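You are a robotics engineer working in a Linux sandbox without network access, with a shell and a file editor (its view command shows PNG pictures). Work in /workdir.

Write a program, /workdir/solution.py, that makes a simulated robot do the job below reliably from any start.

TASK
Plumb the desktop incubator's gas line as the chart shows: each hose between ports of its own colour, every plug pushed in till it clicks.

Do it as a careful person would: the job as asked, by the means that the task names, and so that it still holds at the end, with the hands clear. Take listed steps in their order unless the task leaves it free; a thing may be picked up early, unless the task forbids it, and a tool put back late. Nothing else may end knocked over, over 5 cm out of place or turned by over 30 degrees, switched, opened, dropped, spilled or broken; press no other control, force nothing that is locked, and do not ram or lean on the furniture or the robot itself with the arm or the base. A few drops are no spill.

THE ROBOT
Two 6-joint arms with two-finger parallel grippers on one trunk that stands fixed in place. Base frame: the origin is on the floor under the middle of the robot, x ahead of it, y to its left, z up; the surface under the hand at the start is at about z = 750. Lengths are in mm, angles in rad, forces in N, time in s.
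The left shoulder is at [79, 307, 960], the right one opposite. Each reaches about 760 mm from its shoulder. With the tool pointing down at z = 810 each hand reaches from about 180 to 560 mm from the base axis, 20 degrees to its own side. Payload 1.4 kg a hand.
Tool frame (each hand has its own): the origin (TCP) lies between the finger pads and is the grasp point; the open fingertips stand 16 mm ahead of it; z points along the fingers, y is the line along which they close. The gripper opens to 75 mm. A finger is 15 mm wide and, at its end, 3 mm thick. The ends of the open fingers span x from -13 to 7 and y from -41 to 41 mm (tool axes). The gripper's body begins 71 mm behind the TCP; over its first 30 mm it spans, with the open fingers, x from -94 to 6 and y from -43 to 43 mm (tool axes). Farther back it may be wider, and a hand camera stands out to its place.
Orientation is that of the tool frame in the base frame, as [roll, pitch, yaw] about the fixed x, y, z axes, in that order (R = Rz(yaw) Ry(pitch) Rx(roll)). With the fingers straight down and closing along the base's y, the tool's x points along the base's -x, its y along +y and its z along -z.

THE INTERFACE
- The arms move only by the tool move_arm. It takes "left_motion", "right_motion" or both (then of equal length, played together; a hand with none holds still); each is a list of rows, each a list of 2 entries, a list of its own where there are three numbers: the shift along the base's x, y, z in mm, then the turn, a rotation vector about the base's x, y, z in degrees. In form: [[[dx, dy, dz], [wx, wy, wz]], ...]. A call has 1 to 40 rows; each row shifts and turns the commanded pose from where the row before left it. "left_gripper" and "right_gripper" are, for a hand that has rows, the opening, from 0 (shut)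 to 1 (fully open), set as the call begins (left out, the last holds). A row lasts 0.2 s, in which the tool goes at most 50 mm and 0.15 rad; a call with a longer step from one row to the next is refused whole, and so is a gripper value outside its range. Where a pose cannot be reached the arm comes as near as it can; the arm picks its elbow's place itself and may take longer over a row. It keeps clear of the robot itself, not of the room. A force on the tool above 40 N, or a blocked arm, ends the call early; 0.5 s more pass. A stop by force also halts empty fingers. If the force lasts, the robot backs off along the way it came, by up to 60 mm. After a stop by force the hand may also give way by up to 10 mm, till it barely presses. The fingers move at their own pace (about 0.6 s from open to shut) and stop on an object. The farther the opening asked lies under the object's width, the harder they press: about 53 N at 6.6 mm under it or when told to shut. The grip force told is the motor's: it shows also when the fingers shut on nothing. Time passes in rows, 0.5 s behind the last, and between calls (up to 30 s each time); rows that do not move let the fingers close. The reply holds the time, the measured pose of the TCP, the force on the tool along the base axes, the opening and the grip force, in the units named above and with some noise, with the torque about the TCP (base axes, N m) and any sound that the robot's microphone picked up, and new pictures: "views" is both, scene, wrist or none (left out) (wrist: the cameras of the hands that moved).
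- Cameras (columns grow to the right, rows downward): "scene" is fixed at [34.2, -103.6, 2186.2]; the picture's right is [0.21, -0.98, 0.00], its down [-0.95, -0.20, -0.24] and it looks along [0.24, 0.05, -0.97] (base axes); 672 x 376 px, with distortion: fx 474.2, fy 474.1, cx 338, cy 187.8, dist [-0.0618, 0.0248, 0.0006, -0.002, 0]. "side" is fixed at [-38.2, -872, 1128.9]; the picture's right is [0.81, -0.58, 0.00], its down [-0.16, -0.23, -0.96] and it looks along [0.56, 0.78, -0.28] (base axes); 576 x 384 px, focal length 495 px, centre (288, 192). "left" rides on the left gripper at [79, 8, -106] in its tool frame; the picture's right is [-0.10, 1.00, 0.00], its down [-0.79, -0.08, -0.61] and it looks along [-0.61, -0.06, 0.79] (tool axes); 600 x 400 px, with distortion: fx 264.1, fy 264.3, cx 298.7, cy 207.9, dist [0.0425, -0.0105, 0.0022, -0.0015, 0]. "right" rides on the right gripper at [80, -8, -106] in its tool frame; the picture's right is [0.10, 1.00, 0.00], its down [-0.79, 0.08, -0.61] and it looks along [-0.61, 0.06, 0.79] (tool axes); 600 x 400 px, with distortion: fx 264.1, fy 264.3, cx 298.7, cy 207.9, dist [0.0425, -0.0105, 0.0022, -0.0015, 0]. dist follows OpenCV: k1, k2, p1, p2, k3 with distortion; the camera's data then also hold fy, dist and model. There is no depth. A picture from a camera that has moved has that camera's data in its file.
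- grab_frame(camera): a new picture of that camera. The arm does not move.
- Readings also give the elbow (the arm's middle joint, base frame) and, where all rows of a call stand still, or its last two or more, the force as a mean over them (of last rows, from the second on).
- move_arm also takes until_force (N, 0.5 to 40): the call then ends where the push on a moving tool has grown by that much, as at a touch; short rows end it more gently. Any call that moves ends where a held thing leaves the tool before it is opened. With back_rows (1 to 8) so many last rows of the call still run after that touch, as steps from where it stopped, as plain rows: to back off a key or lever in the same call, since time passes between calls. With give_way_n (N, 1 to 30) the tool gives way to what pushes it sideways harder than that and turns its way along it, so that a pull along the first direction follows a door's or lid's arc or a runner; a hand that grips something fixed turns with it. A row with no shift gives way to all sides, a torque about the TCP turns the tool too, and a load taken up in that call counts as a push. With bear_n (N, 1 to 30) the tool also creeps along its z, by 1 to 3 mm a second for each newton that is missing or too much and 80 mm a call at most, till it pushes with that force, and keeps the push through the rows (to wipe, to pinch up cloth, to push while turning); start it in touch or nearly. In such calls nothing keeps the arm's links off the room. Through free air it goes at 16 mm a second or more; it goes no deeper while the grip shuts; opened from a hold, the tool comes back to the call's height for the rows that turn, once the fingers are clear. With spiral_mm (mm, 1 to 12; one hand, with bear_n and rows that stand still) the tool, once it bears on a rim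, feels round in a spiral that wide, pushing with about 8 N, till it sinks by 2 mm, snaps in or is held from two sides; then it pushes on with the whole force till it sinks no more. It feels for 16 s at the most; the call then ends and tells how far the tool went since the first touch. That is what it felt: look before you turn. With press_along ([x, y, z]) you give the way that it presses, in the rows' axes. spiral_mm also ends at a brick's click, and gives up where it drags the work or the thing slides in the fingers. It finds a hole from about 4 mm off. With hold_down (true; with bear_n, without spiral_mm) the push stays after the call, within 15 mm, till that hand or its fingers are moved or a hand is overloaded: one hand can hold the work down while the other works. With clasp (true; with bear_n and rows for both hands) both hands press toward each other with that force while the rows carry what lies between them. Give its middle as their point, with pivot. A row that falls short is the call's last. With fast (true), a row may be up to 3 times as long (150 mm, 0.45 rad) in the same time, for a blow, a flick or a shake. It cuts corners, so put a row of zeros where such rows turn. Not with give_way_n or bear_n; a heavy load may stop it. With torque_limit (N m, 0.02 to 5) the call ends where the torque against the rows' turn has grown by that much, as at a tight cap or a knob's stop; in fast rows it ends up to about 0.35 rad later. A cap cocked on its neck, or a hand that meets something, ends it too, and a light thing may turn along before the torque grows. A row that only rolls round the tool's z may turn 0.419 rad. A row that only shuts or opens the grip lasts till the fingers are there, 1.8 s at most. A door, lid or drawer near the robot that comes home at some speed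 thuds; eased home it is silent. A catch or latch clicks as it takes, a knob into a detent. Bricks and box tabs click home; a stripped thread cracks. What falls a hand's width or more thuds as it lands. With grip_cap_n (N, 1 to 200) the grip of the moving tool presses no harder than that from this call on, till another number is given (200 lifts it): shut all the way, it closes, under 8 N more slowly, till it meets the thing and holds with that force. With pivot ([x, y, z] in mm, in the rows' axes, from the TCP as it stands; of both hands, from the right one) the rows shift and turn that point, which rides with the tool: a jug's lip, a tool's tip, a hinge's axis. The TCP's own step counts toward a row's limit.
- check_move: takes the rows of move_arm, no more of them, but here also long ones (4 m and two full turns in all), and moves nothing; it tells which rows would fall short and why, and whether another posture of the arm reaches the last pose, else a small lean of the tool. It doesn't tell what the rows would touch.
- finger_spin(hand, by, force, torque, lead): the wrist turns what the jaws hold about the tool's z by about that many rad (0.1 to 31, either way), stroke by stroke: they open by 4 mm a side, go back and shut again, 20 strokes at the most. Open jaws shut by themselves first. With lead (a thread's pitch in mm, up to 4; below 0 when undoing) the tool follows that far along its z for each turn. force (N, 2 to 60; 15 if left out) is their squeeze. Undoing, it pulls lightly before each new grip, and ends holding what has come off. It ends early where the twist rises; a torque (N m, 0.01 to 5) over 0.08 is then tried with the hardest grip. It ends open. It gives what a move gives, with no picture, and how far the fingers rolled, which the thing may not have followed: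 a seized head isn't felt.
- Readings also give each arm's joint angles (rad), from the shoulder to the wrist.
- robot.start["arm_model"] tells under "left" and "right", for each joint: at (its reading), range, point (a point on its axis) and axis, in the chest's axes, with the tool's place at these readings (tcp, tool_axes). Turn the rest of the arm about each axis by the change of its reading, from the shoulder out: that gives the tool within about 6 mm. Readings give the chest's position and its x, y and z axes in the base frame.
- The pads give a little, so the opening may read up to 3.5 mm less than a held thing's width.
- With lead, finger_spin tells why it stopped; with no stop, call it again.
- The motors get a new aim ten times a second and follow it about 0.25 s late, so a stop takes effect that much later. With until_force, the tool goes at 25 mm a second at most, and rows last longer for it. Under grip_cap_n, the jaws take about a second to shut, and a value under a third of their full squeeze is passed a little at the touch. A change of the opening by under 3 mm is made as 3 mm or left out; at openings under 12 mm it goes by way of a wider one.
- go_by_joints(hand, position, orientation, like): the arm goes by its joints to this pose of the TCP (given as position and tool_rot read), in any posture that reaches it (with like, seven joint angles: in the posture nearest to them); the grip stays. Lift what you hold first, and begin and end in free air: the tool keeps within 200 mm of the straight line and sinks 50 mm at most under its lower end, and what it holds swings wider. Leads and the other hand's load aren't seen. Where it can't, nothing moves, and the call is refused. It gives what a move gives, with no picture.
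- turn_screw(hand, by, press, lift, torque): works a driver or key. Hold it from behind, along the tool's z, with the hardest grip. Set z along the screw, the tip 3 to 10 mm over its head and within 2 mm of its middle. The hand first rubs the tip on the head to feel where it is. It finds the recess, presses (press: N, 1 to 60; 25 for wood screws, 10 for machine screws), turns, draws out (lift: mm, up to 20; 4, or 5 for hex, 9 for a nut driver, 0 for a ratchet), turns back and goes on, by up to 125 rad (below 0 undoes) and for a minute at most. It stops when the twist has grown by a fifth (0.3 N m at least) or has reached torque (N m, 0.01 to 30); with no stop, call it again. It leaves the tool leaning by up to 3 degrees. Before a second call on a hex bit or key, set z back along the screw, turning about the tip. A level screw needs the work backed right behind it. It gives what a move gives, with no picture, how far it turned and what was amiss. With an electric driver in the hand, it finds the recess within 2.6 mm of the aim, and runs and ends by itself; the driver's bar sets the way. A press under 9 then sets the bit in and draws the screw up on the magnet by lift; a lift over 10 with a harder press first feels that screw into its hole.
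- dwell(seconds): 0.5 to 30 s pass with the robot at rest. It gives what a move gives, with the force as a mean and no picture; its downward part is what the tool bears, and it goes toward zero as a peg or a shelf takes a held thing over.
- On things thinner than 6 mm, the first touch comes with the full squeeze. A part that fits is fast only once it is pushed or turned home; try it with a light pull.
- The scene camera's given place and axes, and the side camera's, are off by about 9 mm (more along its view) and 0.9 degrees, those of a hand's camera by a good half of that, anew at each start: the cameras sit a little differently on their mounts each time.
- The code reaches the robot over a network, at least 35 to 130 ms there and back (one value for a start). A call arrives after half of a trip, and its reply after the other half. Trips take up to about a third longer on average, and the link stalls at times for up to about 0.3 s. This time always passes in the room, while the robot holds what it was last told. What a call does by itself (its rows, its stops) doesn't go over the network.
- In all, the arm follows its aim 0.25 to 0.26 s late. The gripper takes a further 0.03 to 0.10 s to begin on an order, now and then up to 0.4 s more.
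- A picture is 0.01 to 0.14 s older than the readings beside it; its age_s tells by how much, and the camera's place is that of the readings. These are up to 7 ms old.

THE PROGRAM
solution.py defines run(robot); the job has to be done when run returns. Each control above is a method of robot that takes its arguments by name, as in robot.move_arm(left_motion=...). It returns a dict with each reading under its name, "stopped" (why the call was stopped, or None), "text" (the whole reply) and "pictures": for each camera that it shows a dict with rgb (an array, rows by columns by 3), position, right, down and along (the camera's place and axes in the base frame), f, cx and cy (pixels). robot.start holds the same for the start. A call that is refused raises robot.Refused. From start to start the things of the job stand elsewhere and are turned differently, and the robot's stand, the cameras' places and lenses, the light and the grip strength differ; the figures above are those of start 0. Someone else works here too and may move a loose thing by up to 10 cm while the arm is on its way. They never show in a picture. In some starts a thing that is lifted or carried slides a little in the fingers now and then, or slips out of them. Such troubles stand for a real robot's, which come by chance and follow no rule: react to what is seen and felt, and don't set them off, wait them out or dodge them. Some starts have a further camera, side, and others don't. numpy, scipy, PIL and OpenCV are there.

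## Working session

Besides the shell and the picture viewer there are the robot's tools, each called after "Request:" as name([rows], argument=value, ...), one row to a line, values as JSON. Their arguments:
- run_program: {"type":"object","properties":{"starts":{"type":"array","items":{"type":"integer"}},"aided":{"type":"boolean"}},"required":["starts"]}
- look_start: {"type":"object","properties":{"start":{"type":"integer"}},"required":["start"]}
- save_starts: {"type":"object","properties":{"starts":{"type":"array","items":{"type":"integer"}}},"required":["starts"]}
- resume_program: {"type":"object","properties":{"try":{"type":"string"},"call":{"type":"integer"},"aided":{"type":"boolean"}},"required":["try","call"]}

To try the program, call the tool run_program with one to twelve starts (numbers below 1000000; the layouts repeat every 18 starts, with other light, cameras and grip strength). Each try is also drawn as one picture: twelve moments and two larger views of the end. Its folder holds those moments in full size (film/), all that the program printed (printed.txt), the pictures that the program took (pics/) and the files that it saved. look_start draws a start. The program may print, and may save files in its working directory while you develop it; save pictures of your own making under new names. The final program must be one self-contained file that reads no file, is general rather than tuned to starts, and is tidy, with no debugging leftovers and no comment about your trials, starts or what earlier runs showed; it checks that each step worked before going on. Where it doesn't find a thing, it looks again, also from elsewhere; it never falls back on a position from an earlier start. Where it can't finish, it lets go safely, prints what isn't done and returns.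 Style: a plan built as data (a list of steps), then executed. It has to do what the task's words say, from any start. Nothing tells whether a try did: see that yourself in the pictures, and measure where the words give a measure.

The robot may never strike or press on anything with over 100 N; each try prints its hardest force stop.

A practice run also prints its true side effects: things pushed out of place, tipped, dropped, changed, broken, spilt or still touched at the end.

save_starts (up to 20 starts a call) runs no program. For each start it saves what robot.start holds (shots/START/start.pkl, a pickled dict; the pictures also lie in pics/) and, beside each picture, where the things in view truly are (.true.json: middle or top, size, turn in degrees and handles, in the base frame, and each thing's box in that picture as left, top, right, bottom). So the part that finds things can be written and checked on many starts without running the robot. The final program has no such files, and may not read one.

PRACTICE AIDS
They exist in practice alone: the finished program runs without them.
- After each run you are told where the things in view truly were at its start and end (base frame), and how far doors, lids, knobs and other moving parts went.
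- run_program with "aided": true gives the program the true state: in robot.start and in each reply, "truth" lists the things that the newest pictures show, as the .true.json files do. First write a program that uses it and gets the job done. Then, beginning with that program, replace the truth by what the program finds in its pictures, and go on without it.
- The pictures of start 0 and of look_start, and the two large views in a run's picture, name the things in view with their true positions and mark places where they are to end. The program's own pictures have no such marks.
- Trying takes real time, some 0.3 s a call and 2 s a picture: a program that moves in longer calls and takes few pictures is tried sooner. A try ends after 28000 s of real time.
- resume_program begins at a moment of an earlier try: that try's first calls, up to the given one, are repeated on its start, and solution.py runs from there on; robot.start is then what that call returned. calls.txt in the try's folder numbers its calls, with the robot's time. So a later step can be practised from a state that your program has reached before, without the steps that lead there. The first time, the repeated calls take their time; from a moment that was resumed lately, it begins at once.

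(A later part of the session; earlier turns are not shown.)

```bash
cd /workdir && cat src/c_scene.py
```

```text
# ---------------------------------------------------------------- hoses
# A hose with its plugs is a chain of 22 links; nodes 1 and 21 are the plugs' middles, 2 and 20 their tails.
# It is springy and at rest in a U. Forces are counted in the table's friction on one link.

LINK, HOSE_LENGTH = 20.0, 360.0
NODES = np.arange(23)
BENDING = 5100.0 * np.r_[1000, 2, [1] * 17, 2, 1000]
REST_BEND = np.diff(np.clip((NODES[1:] - 11.5) / 4.5, -0.5, 0.5)) * np.pi
RUBBING = np.r_[3.3, 3.3, [1] * 19, 3.3, 3.3]
SEATED_LIFT, AIRBORNE = 0.45, 13.5      # a port's height as a part of a carry's; links that a carry lifts


@dataclass(eq=False)
class Hose:
    plugs: tuple        # at its first and last node
    nodes: np.ndarray   # seen from above
    ports: tuple = ()   # where the plugs belong

    @staticmethod
    def between(first, last, way):
        """The hose along a way from one plug's tail to the other's."""
        way = way + (flat(last.tail) - way[-1]) * np.linspace(0, 1, len(way)) ** 8
        middle = np.interp(np.linspace(0, len(way) - 1, 19), np.arange(len(way)), way)
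        ends = [flat(plug.tail) + LINK * np.exp(1j * plug.heading) * np.array([1, 2]) for plug in (first, last)]
        return Hose((first, last), np.r_[ends[0][::-1], middle, ends[1]])

    @property
    def seats(self):
        return {plug.port for plug in self.plugs} - {None}

    @property
    def curl(self):
        """1 if it bends to the left on its way from the first plug, else -1."""
        links = np.diff(self.nodes[6:17])
        return np.copysign(1, np.angle(links[1:] / links[:-1]).sum())

    @property
    def looped(self):
        """Whether it crosses itself."""
        links, apart = np.diff(self.nodes), self.nodes[None] - self.nodes[:-1, None]
        sides = (apart / links[:, None]).imag
        parts = np.triu(sides[:, 1:] * sides[:, :-1] < 0, 2) | np.tril(sides[:, 1:] * sides[:, :-1] < 0, -2)
        return bool((parts & parts.T).any())

    def reversed(self):
        return Hose(self.plugs[::-1], self.nodes[::-1], self.ports[::-1])

    def balls(self, skip=(0, 0)):
        """Balls (x, y, z, radius) that stand for it, but for those between two nodes."""
        at = np.arange(0, 22.1, 0.25)
        at = at[(at < skip[0]) | (at >= skip[1])]
        radius = np.interp(at, [0, 0.5, 1.5, 2, 20, 20.5, 21.5, 22], [5, 8, 8, 2.5, 2.5, 8, 8, 5])
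        height = TABLE + radius
        for plug, links in zip(self.plugs, (at, 22 - at)):
            if plug.port is not None:
                height = np.maximum(height, np.interp(links, [3, 11], [PORT_HEIGHT, TABLE]))
                radius = radius + 8 * (links < 2)
        return np.c_[raised(np.interp(at, NODES, self.nodes), height), radius]

    def drag(self, held, stages, calibration):
        """Foresees several ways of carrying the held nodes through stages (place, turn, lift).

        A last stage without lift lets go. Returns the hoses as they end up, and where their nodes rubbed.
        """
        middle, count = self.nodes[held].mean(), len(stages[-1][0])
        stages = [np.array([part + np.zeros(count) for part in stage], complex) for stage in [(middle, 0, 0), *stages]]
        path = [before + (after - before) * t for before, after in zip(stages, stages[1:])
                for t in np.linspace(0, 1, int(np.abs((after - before).T * [1, 60, 40]).max() / 10) + 2)[1:]]
        nodes, links_off = np.tile(self.nodes, (count, 1)), np.abs(NODES - np.mean(held))
        state = np.c_[nodes[:, 0].real, nodes[:, 0].imag, np.unwrap(np.angle(np.diff(nodes)))]
        bends = np.diff(np.eye(24)[2:], axis=0)
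        stiffness, preload = bends.T * BENDING @ bends, bends.T * BENDING @ REST_BEND * self.curl
        seated, rubbed = self.plugs[1].port is not None, []
        for step, (place, swing, lift) in enumerate(path + path[-1:] * 3):
            lift, anchors, pinned = lift[0].real, nodes.copy(), (NODES > 19) & seated
            rubbing = (RUBBING * np.clip(links_off - AIRBORNE * lift ** 0.5, 0.001, 1)
                       * np.clip(21 - NODES - AIRBORNE * SEATED_LIFT ** 0.5, 0.001, 1) ** seated)
            anchors[:, pinned] = self.nodes[pinned]
            if lift or step < len(path):
                anchors[:, held] = place[:, None] + np.outer(np.exp(1j * swing), self.nodes[held] - middle)
                pinned[held] = True
            length = LINK * (1 - 0.14 * lift ** 1.5 * ((links_off[1:] < 10) & (abs(NODES[1:] - 11.5) < 9)))
            for turn_ in range(8):
                links = length * np.exp(1j * state[:, 2:])
                nodes = np.cumsum(np.c_[flat(state), links], 1)
                slope = np.c_[np.tile([1, 1j], (count, 1)), 1j * links][:, None] * np.tri(23, 24, 1)
                weight = np.where(pinned, 300, rubbing / np.maximum(np.abs(nodes - anchors), 0.05 if turn_ else 3))
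                pull = weight * (nodes - anchors) + 3 * ~pinned * np.maximum(0, 7 - calibration.room(raised(nodes, 0)))
                weight = weight + 3 * (calibration.room(raised(nodes, 0)) < 7)
                back = slope.conj().transpose(0, 2, 1)
                state = state - np.linalg.solve(stiffness + (back @ (weight[..., None] * slope)).real,
                                                (state @ stiffness - preload)[..., None] + (back @ pull[..., None]).real)[..., 0]
            rubbed.append(nodes[:, rubbing > 0.5])
        hoses = [replace(self, nodes=row, plugs=tuple(
            replace(plug, place=raised(end[1], plug.place[2]), heading=np.angle(end[0] - end[2]))
            for plug, end in zip(self.plugs, (row, row[::-1])))) for row in nodes]
        return hoses, np.hstack(rubbed)


class Scene:
    """What several pictures from above show together: the loose plugs and the hoses' ways."""

    def __init__(self, views, calibration):
        self.calibration, self.views = calibration, [(view, hose_images(view)) for view in views]
        self.sightings = [(view, plug) for view, images in self.views for plug in find_plugs(view, images, calibration)]
        self.plugs = distinct([plug for _, plug in self.sightings if plug.score > 0.55])
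        self.costs, self.shown = {}, {}

    def filled(self, points):
        """For a 2-d array of points, how surely hose of each colour is there; nan where unseen."""
        least, count = np.ones((*points.shape[:2], len(COLOURS)), np.float32), np.zeros(points.shape[:2])
        for view, images in self.views:
            ray = points - view.place.astype(np.float32)
            foot = view.place[:2] + ray[..., :2] * ((TABLE - view.place[2]) / ray[..., 2:])
            near = (np.einsum("...i,...i", ray, ray) < 520 ** 2) & (self.calibration.room(foot) > 2)
            if near.any():
                box = ndimage.find_objects(near.astype(np.int8))[0]
                pixels = view.project(points[box]).astype(np.float32)
                seen = near[box] & (cv2.remap(view.free, pixels, None, cv2.INTER_LINEAR) > 0.99)
                np.minimum(least[box], cv2.remap(images, pixels, None, cv2.INTER_LINEAR), out=least[box], where=seen[..., None])
                count[box] += seen
        return np.where((count > (points[..., 2] > PLUG_HEIGHT))[..., None], least, np.nan)

    def shows_plug(self, port):
        """Whether a plug stands out of this port, or the pictures cannot tell."""
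        back, aside, up = np.mgrid[26:50:3, -5:6:2, -6:7:2].reshape(3, 8, -1)
        points = self.calibration.port(port) + np.stack([-back, aside, up], -1)
        seen = np.fmax.reduce(self.filled(points)[..., COLOURS.index(PORT_COLOURS[port])], 1)
        seen = seen[~np.isnan(seen)]
        self.shown[port] = round(float(seen.mean()), 2) if len(seen) > 2 else None
        return len(seen) < 3 or seen.mean() > 0.3

    @cached_property
    def charts(self):
        """For each colour a top view, 2 mm a cell, of where hose lies or hangs; 0.5 where unseen."""
        layers = reduce(np.fmax, (self.filled((table_grid(2) + Z * up).astype(np.float32)) for up in range(-5, 34, 4)))
        return dict(zip(COLOURS, cv2.split(cv2.GaussianBlur(np.nan_to_num(layers, nan=0.5), None, 0.6))))

    def trace(self, plug, others):
        """The best smooth ways of a hose's length from a plug, to each other plug and to anywhere: (cost, way)."""
        origin, step = flat(table_grid(100)[0, 0]), 5.0
        bends = np.array([-0.36, -0.22, -0.11, -0.04, 0, 0.04, 0.11, 0.22, 0.36])
        ways, heading, cost = np.array([[flat(plug.tail)]]), np.array([plug.heading + np.pi]), np.zeros(1)
        best = [(np.inf, None)] * (len(others) + 1)
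        for length in np.arange(step, HOSE_LENGTH + 40, step):
            heading = (heading[:, None] + bends).ravel()
            place = np.repeat(ways[:, -1], len(bends)) + step * np.exp(1j * heading)
            cell = (place - origin) / 2
            seen = ndimage.map_coordinates(self.charts[plug.colour], [cell.real, cell.imag], order=1, cval=0.5)
            cost = (cost[:, None] + 5 * bends ** 2).ravel() + 2 * np.maximum(0, 0.8 - seen) ** 2
            order = np.argsort(cost)
            cells = np.round(np.c_[cell.real, cell.imag, heading / 0.12][order]) @ [1e7, 1e3, 1]
            keep = order[np.sort(np.unique(cells, return_index=True)[1])[:1000]]
            ways, heading, cost = np.c_[ways[keep // len(bends)], place[keep]], heading[keep], cost[keep]
            totals = [cost + np.abs(ways[:, -1] - flat(other.tail)) ** 2 / 25 + 8 * (1 - np.cos(heading - other.heading))
                      for other in others] + [cost]
            for k, total in enumerate(totals):
                rated = total.min() + ((length - HOSE_LENGTH) / 12) ** 2
                if rated < best[k][0]:
                    best[k] = rated, ways[total.argmin()]
        return best

    def hoses(self, colour):
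        """The hoses of a colour that fit the pictures best, each with the ports that it has to join."""
        lines = [line for line in LINES if PORT_COLOURS[line[0]] == colour]
        seated = [seated_plug(self.calibration, port) for line in lines for port in line if port in self.calibration.plugged]
        loose = [plug for plug in self.plugs if plug.colour == colour][:3 * len(lines)] * (len(seated) < 2 * len(lines))
        options = []
        for plug in seated + loose:
            mate = [other for other in seated if other.port == MATE.get(plug.port)]
            others = mate or [other for other in seated + loose if other is not plug
                              and (other.port is None or plug.port is None and MATE[other.port] not in self.calibration.plugged)]
            for other, (cost, way) in zip(others + [None] * (not mate), self.trace(plug, others)):
                if other is None:
                    heading = np.angle(way[-1] - way[-4])
                    other = Plug(colour, raised(way[-1], PLUG_HEIGHT) + PLUG_TAIL * along(heading), heading, 0.0)
                doubt = sum(np.interp(end.score, [0, 0.55, 0.85], [25, 15, 0]) - 200 * (end.port is not None) for end in (plug, other))
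                options.append((cost + doubt, Hose.between(plug, other, way)))

        def misfit(chosen):
            total = sum(cost - 70 for cost, _ in chosen)
            for (_, one), (_, other) in combinations(chosen, 2):
                total += 1000 * bool(set(one.plugs) & set(other.plugs))
                total += 4 * (np.abs(one.nodes[:, None] - flat(other.balls())).min(1) < 5).sum()
            return total

        chosen = min((chosen for count in range(len(lines) + 1) for chosen in combinations(options, count)), key=misfit)
        self.costs[colour] = [round(float(c) + 200 * len(h.seats)) for c, h in chosen]
        hoses = [hose if hose.curl > 0 else hose.reversed() for _, hose in chosen]
        hoses.sort(key=lambda hose: (not hose.seats, -hose.nodes.imag.mean()))
        for hose in hoses:
            line = next((line for line in lines if hose.seats & set(line)), lines[0])
            lines.remove(line)
            hose.ports = line[::-1] if hose.plugs[0].port == line[1] or hose.plugs[1].port == line[0] else line
        return hoses
```

```bash
cd /workdir && cat src/d_arm.py src/e_plan.py
```

```text
# ---------------------------------------------------------------- moving

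class Unreachable(Exception):
    pass


class Arm:
    """One arm, steered by joint angles on top of the relative rows that the robot takes."""

    def __init__(self, robot, side, calibration, arms):
        self.robot, self.side, self.calibration, self.arms = robot, side, calibration, arms
        self.chain, self.sign = calibration.chains[side], 1 if side == "left" else -1
        self.play, self.sounds = np.zeros(6), ""
        self.read(robot.start, True)

    def call(self, control, **arguments):
        reply = getattr(self.robot, control)(**arguments)
        self.sounds += str(reply.get("heard") or "")
        return reply

    def read(self, reply, anew):
        """Takes in a reply; after a stop the robot's command starts anew from where the arm is."""
        self.reply, self.gap = reply, reply[f"{self.side}_finger_gap"]
        rough = np.array(reply[f"{self.side}_joint angles"])[JOINTS]
        frame = Rotation.from_euler("xyz", reply[f"{self.side}_tool_rot"]).as_matrix()
        exact = self.chain.inverse(np.array(reply[f"{self.side}_position"]), frame, rough)
        self.q = rough if exact is None else exact
        if anew:
            self.aim, self.command, self.adrift = self.q, self.chain.forward(self.q)[:2], reply is not self.robot.start

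    def anchor(self):
        """In free air, makes the robot's command known again after a stop has left it unsure."""
        if self.adrift:
            position, frame, _ = self.chain.forward(self.q)
            position, angles = position.round(1), Rotation.from_matrix(frame).as_euler("xyz").round(3)
            try:
                reply = self.call("go_by_joints", hand=self.side, position=position.tolist(), orientation=angles.tolist(),
                                  like=list(self.reply[f"{self.side}_joint angles"]))
            except self.robot.Refused as error:
                note("anchor refused", error)
                return
            self.aim, self.adrift = self.q, False
            self.command = position, Rotation.from_euler("xyz", angles).as_matrix()
            self.read(reply, False)

    def errors(self, q):
        return self.calibration.offsets(self.side, q) + self.play

    def pose(self):
        """Where the tool truly is."""
        return self.chain.forward(self.q + self.errors(self.q))[:2]

    def joints(self, position, frame, near=None):
        """The readings at which the tool truly has this pose."""
        q = self.chain.inverse(position, frame, self.q if near is None else near)
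        if q is None:
            raise Unreachable
        return np.clip(q - self.errors(q), *(self.chain.limits + [0.03, -0.03]).T)

    def spring(self, q, point, force):
        """How far the joints' aim must lead for a point of the tool to push with this force."""
        _, frame, jacobian = self.chain.forward(q + self.errors(q))
        return jacobian.T @ np.r_[force, np.cross(frame @ point, force)] / 1000 / STIFFNESS

    def follow(self, path, grip=None, fast=False, **options):
        """Sends the joints' aim along a path, one row or more for each of its points."""
        rows, longest = [], np.array([44, 0.13]) * (3 if fast else 1)
        for q in path:
            way = [self.chain.forward(w)[:2] for w in np.linspace(self.aim, q, 5)]
            steps = [(np.linalg.norm(b[0] - a[0]), np.linalg.norm(rotvec(b[1] @ a[1].T))) for a, b in zip(way, way[1:])]
            for w in np.linspace(self.aim, q, int((4 * np.array(steps) / longest).max()) + 2)[1:]:
                position, frame, _ = self.chain.forward(w)
                shift = np.round(position - self.command[0], 1)
                swing = np.round(np.degrees(rotvec(frame @ self.command[1].T)), 1)
                self.command = self.command[0] + shift, turn(np.radians(swing)) @ self.command[1]
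                rows.append([shift.tolist(), swing.tolist()])
            self.aim = q
        if grip is not None:
            options[f"{self.side}_gripper"] = grip
        if fast:
            options["fast"] = True
        for first in range(0, len(rows), 40):
            reply = self.call("move_arm", **{f"{self.side}_motion": rows[first:first + 40]}, **options)
            for arm in self.arms.values():
                arm.read(reply, bool(reply["stopped"]) or arm is self and "out of reach" in reply["text"])
            if reply["stopped"]:
                break
        return reply

    def line(self, poses, step):
        """Joint angles along straight lines from the tool's pose through these poses."""
        (position, frame), path = self.pose(), [self.q]
        for goal, goal_frame in poses:
            swing = rotvec(goal_frame @ frame.T)
            count = int(max(np.linalg.norm(goal - position) / step, np.linalg.norm(swing) / 0.11)) + 1
            for t in np.linspace(0, 1, count + 1)[1:]:
                path.append(self.joints(position + (goal - position) * t, turn(swing * t) @ frame, path[-1]))
            position, frame = goal, goal_frame
        return path

    def go(self, *poses, step=35, **options):
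        """Moves through poses, leading each joint by the lag that its friction causes."""
        path = np.array(self.line(poses, step))
        lag, led = np.clip(self.aim - self.q, -FRICTION, FRICTION), []
        for before, q in zip(path, path[1:]):
            lag = np.clip(lag + 4 * (q - before), -FRICTION, FRICTION)
            led.append(q + lag)
        return self.follow(led + led[-1:], **options)

    def grip(self, opening):
        return self.follow([self.aim] * 4, grip=opening)

    def view(self):
        """The picture that came with the last reply, or a new one."""
        if self.side not in self.reply.get("pictures", {}):
            self.reply = {**self.reply, **self.call("grab_frame", camera=self.side)}
        return View(self.reply, self.side, self.q)

    def look(self, learn=False):
        """A picture, placed by the ports in it; the arm's own place is corrected likewise."""
        view = self.view()
        self.play = self.calibration.register(view, learn)
        return view

    def land(self, point, goal, frame, way, press):
        """Runs a point of the tool steadily along a way into touch at a goal; returns where it rests."""
        end = self.joints(goal + 2 * way / np.linalg.norm(way) - frame @ point, frame)
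        travel = end - self.joints(goal - way - frame @ point, frame)
        begin, lag = end - np.sign(travel) * np.maximum(np.abs(travel), 0.015), FRICTION * np.sign(travel)
        spring = self.spring(end, point, press)
        self.follow([begin - lag] * 3 + list(np.linspace(begin, end, 6) + lag) + [end + lag + k * spring for k in (0.5, 1, 1, 1)])
        position, frame = self.pose()
        return position + frame @ point


# ---------------------------------------------------------------- planning

LEAN = np.radians(32)                   # keeps the gripper off the devices and its camera off the table
FINGERTIP = np.array([6, 0, 16.0])      # tool frame
CARRY_HEIGHT, CARRY_ROOM = 838.0, 75.0  # things are carried this high, and this far before the devices


@dataclass
class Grasp:
    """A way to take a hose by its first plug or, where that is covered, by a link behind it."""
    arm: Arm
    hose: Hose
    spot: np.ndarray    # where the fingertips meet the table
    heading: float      # of what is held
    lean: float = LEAN
    flip: float = 0.0
    gap: float = 31.0
    link: int = 0

    @staticmethod
    def of(arm, hose, link=0, **manner):
        held = hose.nodes[[link, link + 1] if link else [0, 2]]
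        heading = np.angle(held[0] - held[1])
        return Grasp(arm, hose, raised(held.mean(), TABLE) - 1.5 * along(heading), heading, link=link, **manner)

    @property
    def frame(self):
        return tool(self.heading + self.flip, self.lean)

    @property
    def held(self):
        return [self.link, self.link + 1] if self.link else [0, 1, 2]

    @property
    def retreat(self):
        """How far it is first drawn back, from under whatever lies across the plug."""
        return 45.0 if self.link else 18.0

    @property
    def room(self):
        """How far before the devices it is carried."""
        return CARRY_ROOM + LINK * self.link

    def to(self, place, heading):
        """The same hold with the plug at another place."""
        behind = 1.5 + LINK * max(0, self.link - 0.5)
        return replace(self, spot=raised(place, TABLE) - behind * along(heading), heading=heading)

    def clearance(self, balls):
        """How far these balls stay from the fingers' ends and the space between them."""
        x, y, z = ((balls[:, :3] - self.spot) @ self.frame + FINGERTIP).T
        up = np.maximum(0, FINGERTIP[2] - z)
        outside = np.max([x - 8, -0.8 * (x + 4 + 0.7 * up), np.abs(y) - self.gap / 2 - 4 - 0.1 * up, z - 18], 0)
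        return np.min(outside - balls[:, 3], initial=99)

    def own_balls(self):
        return self.hose.balls((self.link - 1.5, self.link + 4) if self.link else (0, 6))


@dataclass
class Route:
    """A way to seat a hose's loose plugs, the first one carried by way of a detour to the side."""
    grasps: list
    detour: float = 0.0
    cost: float = 0.0
    rubbed: np.ndarray | None = None


def hand_points(gap):
    """Points on the outside of the fingers, the gripper's body and its camera; tool frame."""
    z = np.arange(16, -72, -8.0)
    back, front, thick = 8 + 0 * z, np.interp(z, [-71, 16], [-65, -4]), np.interp(z, [-55, 16], [25, 4])
    half = np.vstack([np.c_[back, gap / 2 + thick, z], np.c_[back, gap / 2 + 0 * z, z], np.c_[front, gap / 2 + 2 + 0 * z, z],
                      np.mgrid[-94:7:20, 43:44, -101:-70:30].reshape(3, -1).T,
                      np.mgrid[60:101:10, 0:31:10, -125:-94:15].reshape(3, -1).T])
    return np.vstack([half, half * [1, -1, 1]])


def crowding(clearance):
    """From 0 to 1: how likely a foreseen grasp with this clearance is to be barred."""
    return np.clip((14 - clearance) / 20, 0, 1)


class Planner:
    """Plans from one look over the table. Costs count the extra moves that are to be expected."""

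    def __init__(self, hoses, calibration, arms, setbacks):
        self.hoses, self.calibration, self.arms, self.setbacks = hoses, calibration, arms, setbacks
        self.serves = cache(self.serves)

    def reaches(self, arm, position, frame):
        q = arm.chain.inverse(position, frame, arm.chain.rest)
        return (q is not None and np.all((q > arm.chain.limits[:, 0] + 0.12) & (q < arm.chain.limits[:, 1] - 0.12))
                and arm.sign * position[1] > -90 and arm.sign * q[0] > -1.0)

    def serves(self, arm, port):
        return self.reaches(arm, self.calibration.port(port) - 25 * X + 8 * Z, tool(self.calibration.heading, LEAN))

    def fits(self, grasp):
        """Whether the arm gets there with the hand clear of the devices and the seated plugs."""
        points = grasp.spot + (hand_points(grasp.gap) - FINGERTIP) @ grasp.frame.T
        if np.any(self.calibration.room(points) < np.interp(points[:, 2], [830, 840, 890, 900], [6, -16, -16, -70])):
            return False
        rods = [np.linspace(self.calibration.port(port), self.calibration.port(port) - 50 * X, 12) for port in self.calibration.plugged]
        if rods and spatial.distance.cdist(points, np.vstack(rods)).min() < 14:
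            return False
        position = grasp.spot - grasp.frame @ FINGERTIP
        return all(self.reaches(grasp.arm, position - back, grasp.frame)
                   for back in (0, 70 * grasp.frame[:, 2], grasp.retreat * along(grasp.heading) - 70 * Z))

    def others(self, hose):
        return np.vstack([np.zeros((0, 4))] + [other.balls() for other in self.hoses if set(other.ports) != set(hose.ports)])

    def tried(self, kind, spot):
        """How often this was tried in vain at about this spot."""
        return sum(kind == other and np.linalg.norm(spot - place) < 15 for other, place in self.setbacks)

    def risk(self, grasp):
        """The cost of making a grasp now."""
        clearance = grasp.clearance(np.vstack([self.others(grasp.hose), grasp.own_balls()]))
        return (np.clip((5 - clearance) / 5, 0, 3) + 0.15 * (20 < grasp.gap < 30) + 0.1 * (grasp.lean != LEAN)
                + 0.4 * self.tried(("take", grasp.lean, grasp.gap), grasp.spot))

    def seating_grasp(self, hose):
        """The grasp with which an arm can seat the first plug, and 0; failing that, any arm's, and 1."""
        leftward = hose.nodes[1].imag + self.calibration.port(hose.ports[0])[1]
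        grasps = [Grasp.of(arm, hose) for arm in sorted(self.arms.values(), key=lambda arm: -arm.sign * leftward)]
        return next(((grasp, 0) for grasp in grasps if self.serves(grasp.arm, hose.ports[0]) and self.fits(grasp)), (grasps[0], 1))

    def stages(self, grasp):
        """The start of a carry, for Hose.drag."""
        back = grasp.spot - grasp.retreat * along(grasp.heading)
        over = back - X * max(0, grasp.room - self.calibration.room(back))
        return [(flat(back), 0, 0.1), (flat(over), 0, 1)]

    def seated(self, grasp, detours):
        """The hose, for each detour, with its first plug seated; and where it rubbed on the way."""
        plug = seated_plug(self.calibration, grasp.hose.ports[0])
        place, swing = flat(plug.place) + 0 * detours, wrap(plug.heading - grasp.heading)
        stages = [(place - 55 + 1j * detours, swing, 1), (place - 55, swing, 1), (place - 35, swing, SEATED_LIFT), (place, swing, SEATED_LIFT)]
        hoses, rubbed = grasp.hose.drag(grasp.held, self.stages(grasp) + stages, self.calibration)
        return [replace(hose, plugs=(plug, hose.plugs[1])) for hose in hoses], rubbed

    def arch(self, line):
        """The hose as it will hang between a line's ports."""
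        plugs = [seated_plug(self.calibration, port) for port in line]
        heading = plugs[0].heading + np.pi + np.cumsum(np.r_[0, REST_BEND])
        nodes = flat(plugs[0].place) + LINK * np.cumsum(np.r_[np.exp(1j * plugs[0].heading), np.exp(1j * heading)])
        hose = Hose((plugs[0], replace(plugs[1], port=None)), nodes, line).reversed()
        return self.seated(Grasp.of(None, hose), np.zeros(1))[0][0]

    def astray(self, hose):
        """The cost of a hose's lying looped, or near the table's edges."""
        points = raised(hose.nodes, 0)
        return (0.8 * hose.looped + max(0, self.calibration.room(points).max() - 320) / 30
                + max(0, points[:, 1].max() - self.calibration.port(0)[1] - 50) / 30)

    def routes(self, hose):
        routes = []
        for end in (hose, hose.reversed()):
            if end.plugs[0].port is None:
                first, cost = self.seating_grasp(end)
                cost = max(cost, end.plugs[0].score == 0, min(1, self.risk(first))) + 0.3 * self.tried("seat", self.calibration.port(end.ports[0]))
                if end.seats:
                    return [Route([first], cost=cost)]
                stand = self.calibration.port(end.ports[0]) - CARRY_ROOM * X
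                detours = np.array([0.0] + [aside for aside in (-100, -50, 50, 100) if self.reaches(
                    first.arm, np.r_[stand[0], stand[1] + aside, CARRY_HEIGHT], tool(0, LEAN))])
                for detour, after, rubbed in zip(detours, *self.seated(first, detours)):
                    second, barred = self.seating_grasp(after.reversed())
                    extra = max(barred, crowding(second.clearance(second.own_balls()))) + self.astray(after) + abs(detour) / 500
                    routes.append(Route([first, second], detour, cost + extra, rubbed))
        return routes

    def order(self):
        """A route for each hose that is left, in the order in which they least get in each other's way."""
        left = [hose for hose in self.hoses if len(hose.seats) < 2]
        done = np.vstack([np.zeros((0, 4))] + [hose.balls() for hose in self.hoses if hose not in left])
        shapes = {hose: (hose.balls(), self.arch(tuple(sorted(hose.ports))).balls()) for hose in left}
        rated = {hose: [] for hose in left}
        for hose in left:
            for route in self.routes(hose):
                clash = {}
                for other in set(left) - {hose}:
                    before = sum(crowding(grasp.clearance(shapes[other][0])) for grasp in route.grasps[1:]) + 0.8 * len(other.seats)
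                    if route.rubbed is not None:
                        before += 0.5 * crowding(np.abs(route.rubbed[:, None] - other.nodes).min() - 12)
                    clash[other] = before, sum(crowding(grasp.clearance(shapes[other][1])) for grasp in route.grasps)
                rated[hose].append((route, route.cost + sum(crowding(grasp.clearance(done)) for grasp in route.grasps[1:]), clash))

        @cache
        def best(rest):
            options = []
            for hose in rest:
                later, routes = best(tuple(other for other in rest if other is not hose))
                for route, cost, clash in rated[hose]:
                    cost += sum(costs[other not in rest] for other, costs in clash.items())
                    options.append((cost + 0.97 * later, [replace(route, cost=cost)] + routes))
            return min(options, key=lambda option: option[0], default=(0, []))

        return best(tuple(left))[1]

    def seat(self, route):
        """Steps that seat a route's first plug, with their cost; or None."""
        grasp, barred = self.seating_grasp(route.grasps[0].hose)
        if not barred and grasp.hose.plugs[0].score > 0:
            grasp = min((replace(grasp, gap=gap) for gap in (31.0, 26.0)), key=self.risk)
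            return self.risk(grasp), [("take", grasp), ("seat", grasp.hose.ports[0], route.detour)]
        return None

    def lays(self, grasp):
        """The best place to lay the held plug for seating it from there: (cost, grasp), or None."""
        hose, others = grasp.hose, self.others(grasp.hose)
        port = self.calibration.port(hose.ports[0])
        low, high = sorted([port[1], hose.nodes[1].imag])
        poses = [(flat(self.calibration.face(y, 0)) - room, heading) for y in np.arange(low - 100, high + 101, 14)
                 for room in (60, 85, 115, 150) for heading in (-0.6, -0.3, 0, 0.3, 0.6) if grasp.arm.sign * y > -90]
        poses = [pose for pose in poses if Grasp.of(None, hose).to(*pose).clearance(others) > 3
                 and grasp.to(*pose).clearance(others) > (-9 if grasp.link else 0)]
        poses = [poses[k] for k in np.random.default_rng(len(self.setbacks)).permutation(len(poses))[:150]]
        poses = [pose for pose in poses if self.fits(grasp.to(*pose))]
        if not poses:
            return None
        targets = [grasp.to(*pose) for pose in poses]
        place = np.array([flat(target.spot + 1.5 * along(target.heading)) for target in targets])
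        swing = wrap(np.array([target.heading for target in targets]) - grasp.heading)
        over = place - np.maximum(0, grasp.room - self.calibration.room(raised(place, 0)))
        outcomes, _ = hose.drag(grasp.held, self.stages(grasp) + [(over, swing, 1), (place, swing, 0)], self.calibration)
        options = []
        for (aim, _), target, laid in zip(poses, targets, outcomes):
            plug = Grasp.of(None, laid)
            cost = (2 * crowding(plug.clearance(np.vstack([others, plug.own_balls()])) - 4) + self.astray(laid)
                    + abs(laid.nodes[1] - aim) / 60 + abs(laid.nodes[1] - flat(port) + 80) / 400 + abs(plug.heading) / 4
                    + 0.5 * self.tried("lay", target.spot))
            options.append((cost, target, laid))
        options = sorted(options, key=lambda option: option[0])[:40]
        return min(((cost + 1.5 * self.seating_grasp(laid)[1], target) for cost, target, laid in options), key=lambda option: option[0])

    def shift(self, route):
        """Steps that lay a route's first plug somewhere better, with their cost; or None."""
        hose, options = route.grasps[0].hose, []
        manners = [dict(link=0, lean=lean, gap=gap) for lean in (LEAN, LEAN / 2, 0.0) for gap in (31.0, 26.0)] * bool(hose.plugs[0].score)
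        manners += [dict(link=link, lean=lean, gap=20.0) for lean in (LEAN, 0.0) for link in range(3, 10)]
        for arm in self.arms.values():
            grasps = [Grasp.of(arm, hose, flip=flip, **manner) for manner in manners for flip in (0.0, np.pi)]
            rated = sorted(((self.risk(grasp) + 0.06 * grasp.link + 0.05 * bool(grasp.flip), grasp) for grasp in grasps), key=lambda entry: entry[0])
            for risk, grasp in [entry for entry in rated if self.fits(entry[1])][:2]:
                found = self.lays(grasp)
                if found:
                    options.append((0.45 + risk + 0.3 * found[0], [("take", grasp), ("lay", found[1])]))
        return min(options, key=lambda option: option[0], default=None)

    def steps(self):
        """The next steps, as data: take a plug, then seat it or lay it elsewhere."""
        options, routes = [], self.order()
        note("   order", " ".join(f"{r.grasps[0].hose.ports[0]}{'%+d' % r.detour * bool(r.detour)}:{r.cost:.1f}" for r in routes))
        for rank, route in enumerate(routes):
            if any(cost < 0.5 + 0.8 * rank for cost, _ in options):
                break
            found = [self.seat(route)]
            if not found[0] or found[0][0] > 0.5:
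                found.append(self.shift(route))
            failures = self.tried("seat", self.calibration.port(route.grasps[0].hose.ports[0]))
            options += [(cost + 0.8 * rank + 0.7 * failures, steps) for cost, steps in filter(None, found)]
        note("   costs", [(steps[1][0], round(float(cost), 2)) for cost, steps in options])
        return min(options, key=lambda option: option[0], default=(0, []))[1]
```

```bash
cd /workdir && cat src/f_job.py src/dev.py
```

```text
# ---------------------------------------------------------------- the job

# Poses to look from, for the left hand and mirrored for the right: x, y, z, heading and lean in degrees.
SURVEY = [(290, 420, 980, 0, 0), (290, 250, 980, 0, 0), (290, 80, 980, 0, 0),
          (420, 150, 900, 20, 35), (430, 130, 920, 0, 35), (430, 350, 920, -25, 35)]
STATIONS = {"left": [(275, 70), (380, 210), (275, 350), (370, 490)],
            "right": [(350, -70), (275, -210), (380, -350), (275, -490)]}
ABOVE = 965.0
OFFERS = [(0, 1), (0, 4), (-2.5, 0), (2.5, 1)]     # tries at a port: mm higher, degrees nose up
PUSHES = (26, 31, 36)                               # N


class Failed(Exception):
    pass


class Job:
    def __init__(self, robot):
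        self.robot = robot
        self.calibration = Calibration({side: Chain(robot.start, side) for side in STATIONS})
        self.arms, self.busy = {}, None
        self.grasp = self.tip = self.axis = None    # what is held, and the plug's tip and axis in the tool frame
        for side in STATIONS:
            self.arms[side] = Arm(robot, side, self.calibration, self.arms)
        self.setbacks, self.trail = [], []

    def heard(self, sound):
        """How often a sound has been heard: a plug goes in with a snap, and comes out with a pop."""
        return sum(arm.sounds.count(sound) for arm in self.arms.values())

    def hover(self, arm, x, y, **options):
        """Brings an empty hand to a place high over the table."""
        arm.go((np.array([x, y, ABOVE]), tool(0, 0)), **options)

    def park(self, arm):
        x, y = STATIONS[arm.side][-1]
        if abs(arm.pose()[0][1] - y) > 30 or arm.pose()[0][2] < ABOVE - 30:
            self.hover(arm, x, y)

    def use(self, arm):
        if self.busy not in (None, arm):
            self.park(self.busy)
        self.busy = arm

    def survey(self):
        views = []
        for arm in self.arms.values():
            self.park(arm)
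        for arm in self.arms.values():
            self.use(arm)
            taken = []
            for x, y, z, heading, lean in SURVEY:
                arm.go((np.array([x, arm.sign * y, z], float), tool(arm.sign * np.radians(heading), np.radians(lean))), views="wrist")
                taken.append(arm.view())
            self.calibration.add_fingertips(taken)
            for k in (4, 3, 5, 2, 1, 0):
                self.calibration.register(taken[k])
            views += taken
        groups = []
        for view in views:
            self.calibration.pose(view)
        for view, plug in Scene(views, self.calibration).sightings:
            if plug.score > 0.82:
                near = [g for g in groups if g[0][1].colour == plug.colour and abs(g[0][1].heading - plug.heading) < 0.25
                        and np.linalg.norm(np.mean([p.place for _, p in g], 0) - plug.place) < 25]
                if not near:
                    groups.append([(view, plug)])
                elif len(near) == 1:
                    near[0].append((view, plug))
        for group in groups:
            if 1 < len(group) == len({view for view, _ in group}):
                self.calibration.add_mark([(view, plug.place) for view, plug in group])
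        self.calibration.solve(4)
        for view in views:
            view.rgb = view.free = None
        note("survey", len(groups), self.calibration.state[:3])

    def scan(self):
        """Looks over the table; returns the hoses."""
        views = []
        for arm in sorted(self.arms.values(), key=lambda arm: arm is not self.busy):
            for x, y in STATIONS[arm.side][::1 if arm is self.busy else -1]:
                self.use(arm)
                self.hover(arm, x, y, grip=0.0, views="wrist")
                views.append(arm.look())
                arm.anchor()
        scene = Scene(views, self.calibration)
        for port in list(self.calibration.plugged):
            if not scene.shows_plug(port):
                note("LOST", PORTS[port])
                self.calibration.plugged.remove(port)
        KEEP.append((len(LOG), [(v.index, v.side, v.place, v.axes) for v in views], self.calibration.state.copy(), set(self.calibration.plugged), list(self.setbacks)))
        hoses = [hose for colour in COLOURS for hose in scene.hoses(colour)]
        note("   hoses", scene.costs, min([v for v in scene.shown.values() if v is not None], default=None))
        return hoses

    def touch_down(self, grasp):
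        """Sets the fingertips on the table at the grasp's spot; returns how far they missed it."""
        bias = np.zeros(3)
        for _ in range(3):
            miss = grasp.arm.land(FINGERTIP, grasp.spot + bias, grasp.frame, 24 * grasp.frame[:, 2], -2.5 * Z) - grasp.spot
            local = turn(-Z * grasp.heading) @ miss
            note("  down", local)
            if abs(local[0]) < (7.5 if grasp.link else 2.5) and abs(local[1]) < 3.5:
                break
            bias[:2] -= 0.7 * miss[:2]
        return local

    def take(self, grasp):
        arm, plug = grasp.arm, grasp.hose.plugs[0]
        note("TAKE", plug.colour, arm.side, plug.place[:2], round(np.degrees(plug.heading)), f"link {grasp.link}" * bool(grasp.link), "flip" * bool(grasp.flip), "lean", round(np.degrees(grasp.lean)), "gap", grasp.gap, "t", arm.reply["t"])
        self.use(arm)
        self.setbacks.append((("take", grasp.lean, grasp.gap), grasp.spot))
        frame = grasp.frame
        near = grasp.spot - frame @ (FINGERTIP + 62 * Z)
        arm.go((self.over(near, 900, 80), frame), (near, frame), grip=grasp.gap / 75, views="wrist")
        view = arm.look()
        if not grasp.link:
            seen = fit_plug(view, cv2.split(hose_images(view))[COLOURS.index(plug.colour)], plug.colour, np.r_[plug.place[:2], plug.heading])
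            note("  pre", turn(-Z * plug.heading) @ (seen.place - plug.place), round(np.degrees(seen.heading - plug.heading)), round(seen.score, 2))
            if seen.score < 0.45:
                raise Failed("the plug is no longer where it was")
            if seen.score > SURE:
                grasp = grasp.to(flat(seen.place), seen.heading)
        miss = self.touch_down(grasp)
        if miss[2] > 3.5 or np.linalg.norm(miss[:2]) > (10 if grasp.link else 6):
            raise Failed("something is in the fingers' way")
        arm.grip(0)
        note("  gap", arm.gap)
        position, frame = arm.pose()
        axis = frame.T @ along(grasp.heading) * [1, 0, 1]
        self.axis = axis / np.linalg.norm(axis)
        self.tip = FINGERTIP + np.cross(self.axis, Y) * PLUG_RADIUS + self.axis * (PLUG_TIP + 1.5 - miss[0])
        self.grasp, self.trail = grasp, []
        self.check_hold()

    def check_hold(self):
        low, high = (1.5, 8) if self.grasp.link else (12.5, 17)
        if not low < self.grasp.arm.gap < high:
            self.trail = self.trail if self.grasp.arm.gap > 1.5 else []
            raise Failed("the fingers do not hold what they should")

    def over(self, point, height, room):
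        """A place at this height over a point, or behind it where that is too near the devices."""
        return np.r_[point[0] - max(0, room - self.calibration.room(point)), point[1], height]

    def carry(self, goal, goal_frame, detour=0.0, **options):
        """Draws what is held back from under whatever lies on it and lifts it over the hoses to a pose."""
        grasp = self.grasp
        position, frame = grasp.arm.pose()
        back, near = position - grasp.retreat * along(grasp.heading) + 8 * Z, self.over(goal, CARRY_HEIGHT, grasp.room)
        path = [(back, frame), (self.over(back, CARRY_HEIGHT, grasp.room), frame), (near + detour * Y, goal_frame),
                (near, goal_frame), (goal, goal_frame)]
        self.trail = [(position + 8 * Z, frame), path[1], path[3], path[4]]
        grasp.arm.go(*path, step=20, **options)
        self.check_hold()
        if np.linalg.norm(grasp.arm.pose()[0] - goal) > 20:
            raise Failed("the hose holds the hand back")

    def lay(self, grasp):
        note("LAY", (grasp.spot + LINK * max(0, grasp.link - 0.5) * along(grasp.heading))[:2], round(np.degrees(grasp.heading)))
        self.setbacks.append(("lay", grasp.spot))
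        self.carry(grasp.spot - grasp.frame @ FINGERTIP + 22 * Z, grasp.frame)
        grasp.arm.land(FINGERTIP, grasp.spot + 2 * Z * bool(grasp.link), grasp.frame, -16 * Z, -1.0 * Z)
        self.let_go(grasp.arm)

    def let_go(self, arm):
        """Opens the fingers, takes the hand up and away, and makes sure that nothing came along."""
        self.grasp = None
        position, frame = arm.pose()
        near = position - 60 * frame[:, 2]
        for opening in (0.42, 0.7, 1.0):
            arm.grip(opening)
            arm.go((near, frame), (self.over(near, 895, 80), frame), step=15)
            arm.grip(0)
            if arm.gap < 1.5:
                return
            note("  STUCK", arm.gap)
            arm.go((position - 20 * frame[:, 2], frame), step=15)
        arm.grip(1.0)
        arm.go((near, frame), (self.over(near, 895, 80), frame), step=15)

    def sight(self, arm, learn):
        """Looks at the held plug before its port; returns the lean at which it points straight at it."""
        view = arm.look(learn)
        tip, axis, score = held_plug(view, self.calibration.mount(view), self.tip - PLUG_TIP * self.axis, self.axis)
        view.rgb = view.free = None
        note("  stand", len(view.seen), arm.gap, tool(0, LEAN) @ (tip - self.tip), "lean", round(np.degrees(np.arctan2(axis[2], -axis[0]))), round(score, 2))
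        if score < 1.1:
            raise Failed("something lies over the held plug")
        self.tip, self.axis, lean = tip, axis, np.arctan2(axis[2], -axis[0])
        if not -0.15 < lean - LEAN < 0.25:
            raise Failed("the plug has turned in the fingers")
        return lean

    def offer(self, arm, goal, frame):
        """Brings the plug's tip into touch with its port."""
        ahead, bias = along(self.calibration.heading), np.zeros(3)
        for _ in range(3):
            miss = arm.land(self.tip, goal + bias, frame, 12 * ahead, 2.5 * ahead) - goal
            note("  land", miss)
            short, miss = -miss @ ahead, miss - ahead * (miss @ ahead)
            self.check_hold()
            if short > 12 or np.linalg.norm(miss) > 14:
                raise Failed("the hose holds the hand back")
            if np.linalg.norm(miss) < 1.5 + 0.7 * (short < -2.5):
                break
            bias -= 0.6 * miss

    def push(self, arm, frame, peak):
        """Pushes the plug along its port, and eases off again."""
        ahead = along(self.calibration.heading)
        before, q = (arm.joints(arm.pose()[0] + depth * ahead, frame) for depth in (0, 4))
        lag, spring = FRICTION * np.clip((q - before) / 0.004, -1, 1), arm.spring(q, self.tip, ahead - 0.1 * Z)
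        reply = arm.follow([q + lag + force * spring for force in (4, 8, 12, 16, peak, peak, 12, 2)] + [q], fast=True)
        position, frame = arm.pose()
        note("  push", peak, reply.get("heard"), bool(reply["stopped"]), position + frame @ self.tip - self.goal)

    def seat(self, port, detour):
        note("SEAT", PORTS[port], "%+d" % detour * bool(detour))
        self.setbacks.append(("seat", self.calibration.port(port)))
        arm, heading, clicks = self.grasp.arm, self.calibration.heading, self.heard("snap")
        frame = tool(heading, LEAN)
        stand = self.calibration.port(port) - 22 * along(heading)
        self.carry(stand - frame @ self.tip, frame, detour, views="wrist")
        for attempt, (up, tilt) in enumerate(OFFERS):
            if attempt:
                arm.go((stand - frame @ self.tip, frame), step=8, views="wrist")
            frame = tool(heading, self.sight(arm, learn=not attempt) + np.radians(tilt))
            self.goal = self.calibration.port(port)
            self.offer(arm, self.calibration.port(port) + up * Z, frame)
            for peak in PUSHES:
                if self.heard("snap") == clicks:
                    self.push(arm, frame, peak)
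            if self.heard("snap") > clicks:
                self.calibration.plugged.add(port)
                self.setbacks.clear()
                return self.let_go(arm)
        raise Failed("the plug did not click")

    def recover(self):
        """Takes what the hand holds back the way it came, and lets go."""
        if self.grasp and self.trail:
            self.busy.go(*self.trail[::-1], step=20)
        self.let_go(self.busy)

    def plumb(self):
        for _ in range(ROUNDS):
            hoses = self.scan()
            if len(self.calibration.plugged) == len(PORTS):
                break
            try:
                for action, *arguments in Planner(hoses, self.calibration, self.arms, self.setbacks).steps():
                    getattr(self, action)(*arguments)
            except (Failed, Unreachable) as error:
                note("FAILED", repr(error))
                self.recover()


ROUNDS = 26


def run(robot):
    job = Job(robot)
    for action in (job.survey, job.plumb):
        action()
    for arm in job.arms.values():
        job.park(arm)
    print("open:", [name for port, name in enumerate(PORTS) if port not in job.calibration.plugged])


# ---- development only
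import pickle as _pickle, traceback as _tb, time as _time, resource as _res, os as _os
cv2.setNumThreads(1)
np.set_printoptions(precision=1, suppress=True, linewidth=170)
LOG, NOTES, KEEP = [], [], []
def note(*a):
    NOTES.append(f"[{len(LOG)-1}] " + " ".join(str(x) for x in a))
_view = Arm.view
def _indexed(self):
    v = _view(self); v.index = len(LOG) - 1; return v
Arm.view = _indexed
def _slim(d):
    return {**d, 'pictures': {n: {k: v for k, v in p.items() if k != 'rgb'} for n, p in (d.get('pictures') or {}).items()}}
class _Spy:
    def __init__(s, r): s._r = r; s.start = r.start; s.Refused = r.Refused; LOG.append(dict(call='start', d=_slim(r.start)))
    def __getattr__(s, n):
        def f(**k):
            d = getattr(s._r, n)(**k); LOG.append(dict(call=n, k=k, d=_slim(d)))
            if d.get('stopped') and not k.get('fast'): note('STOP', d['stopped'][:90])
            if 'out of reach' in d.get('text', ''): note('SHORT', d['text'][d['text'].index('out of reach') + 48:][:70])
            if d.get('heard') not in (None, 'snap'): note('HEARD', d['heard'])
            return d
        return f
_run = run
def run(robot):
    t0 = _time.time()
    try: _run(_Spy(robot))
    except Exception: print(_tb.format_exc()[-700:])
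    finally:
        open('notes.txt', 'w').write("\n".join(NOTES) + "\n")
        _pickle.dump(LOG, open('log.pkl', 'wb'))
        _pickle.dump(KEEP, open('keep.pkl', 'wb'))
        print('real', round(_time.time() - t0), 'cpu', round(_time.process_time()), 'MB', _res.getrusage(0).ru_maxrss // 1024)
```

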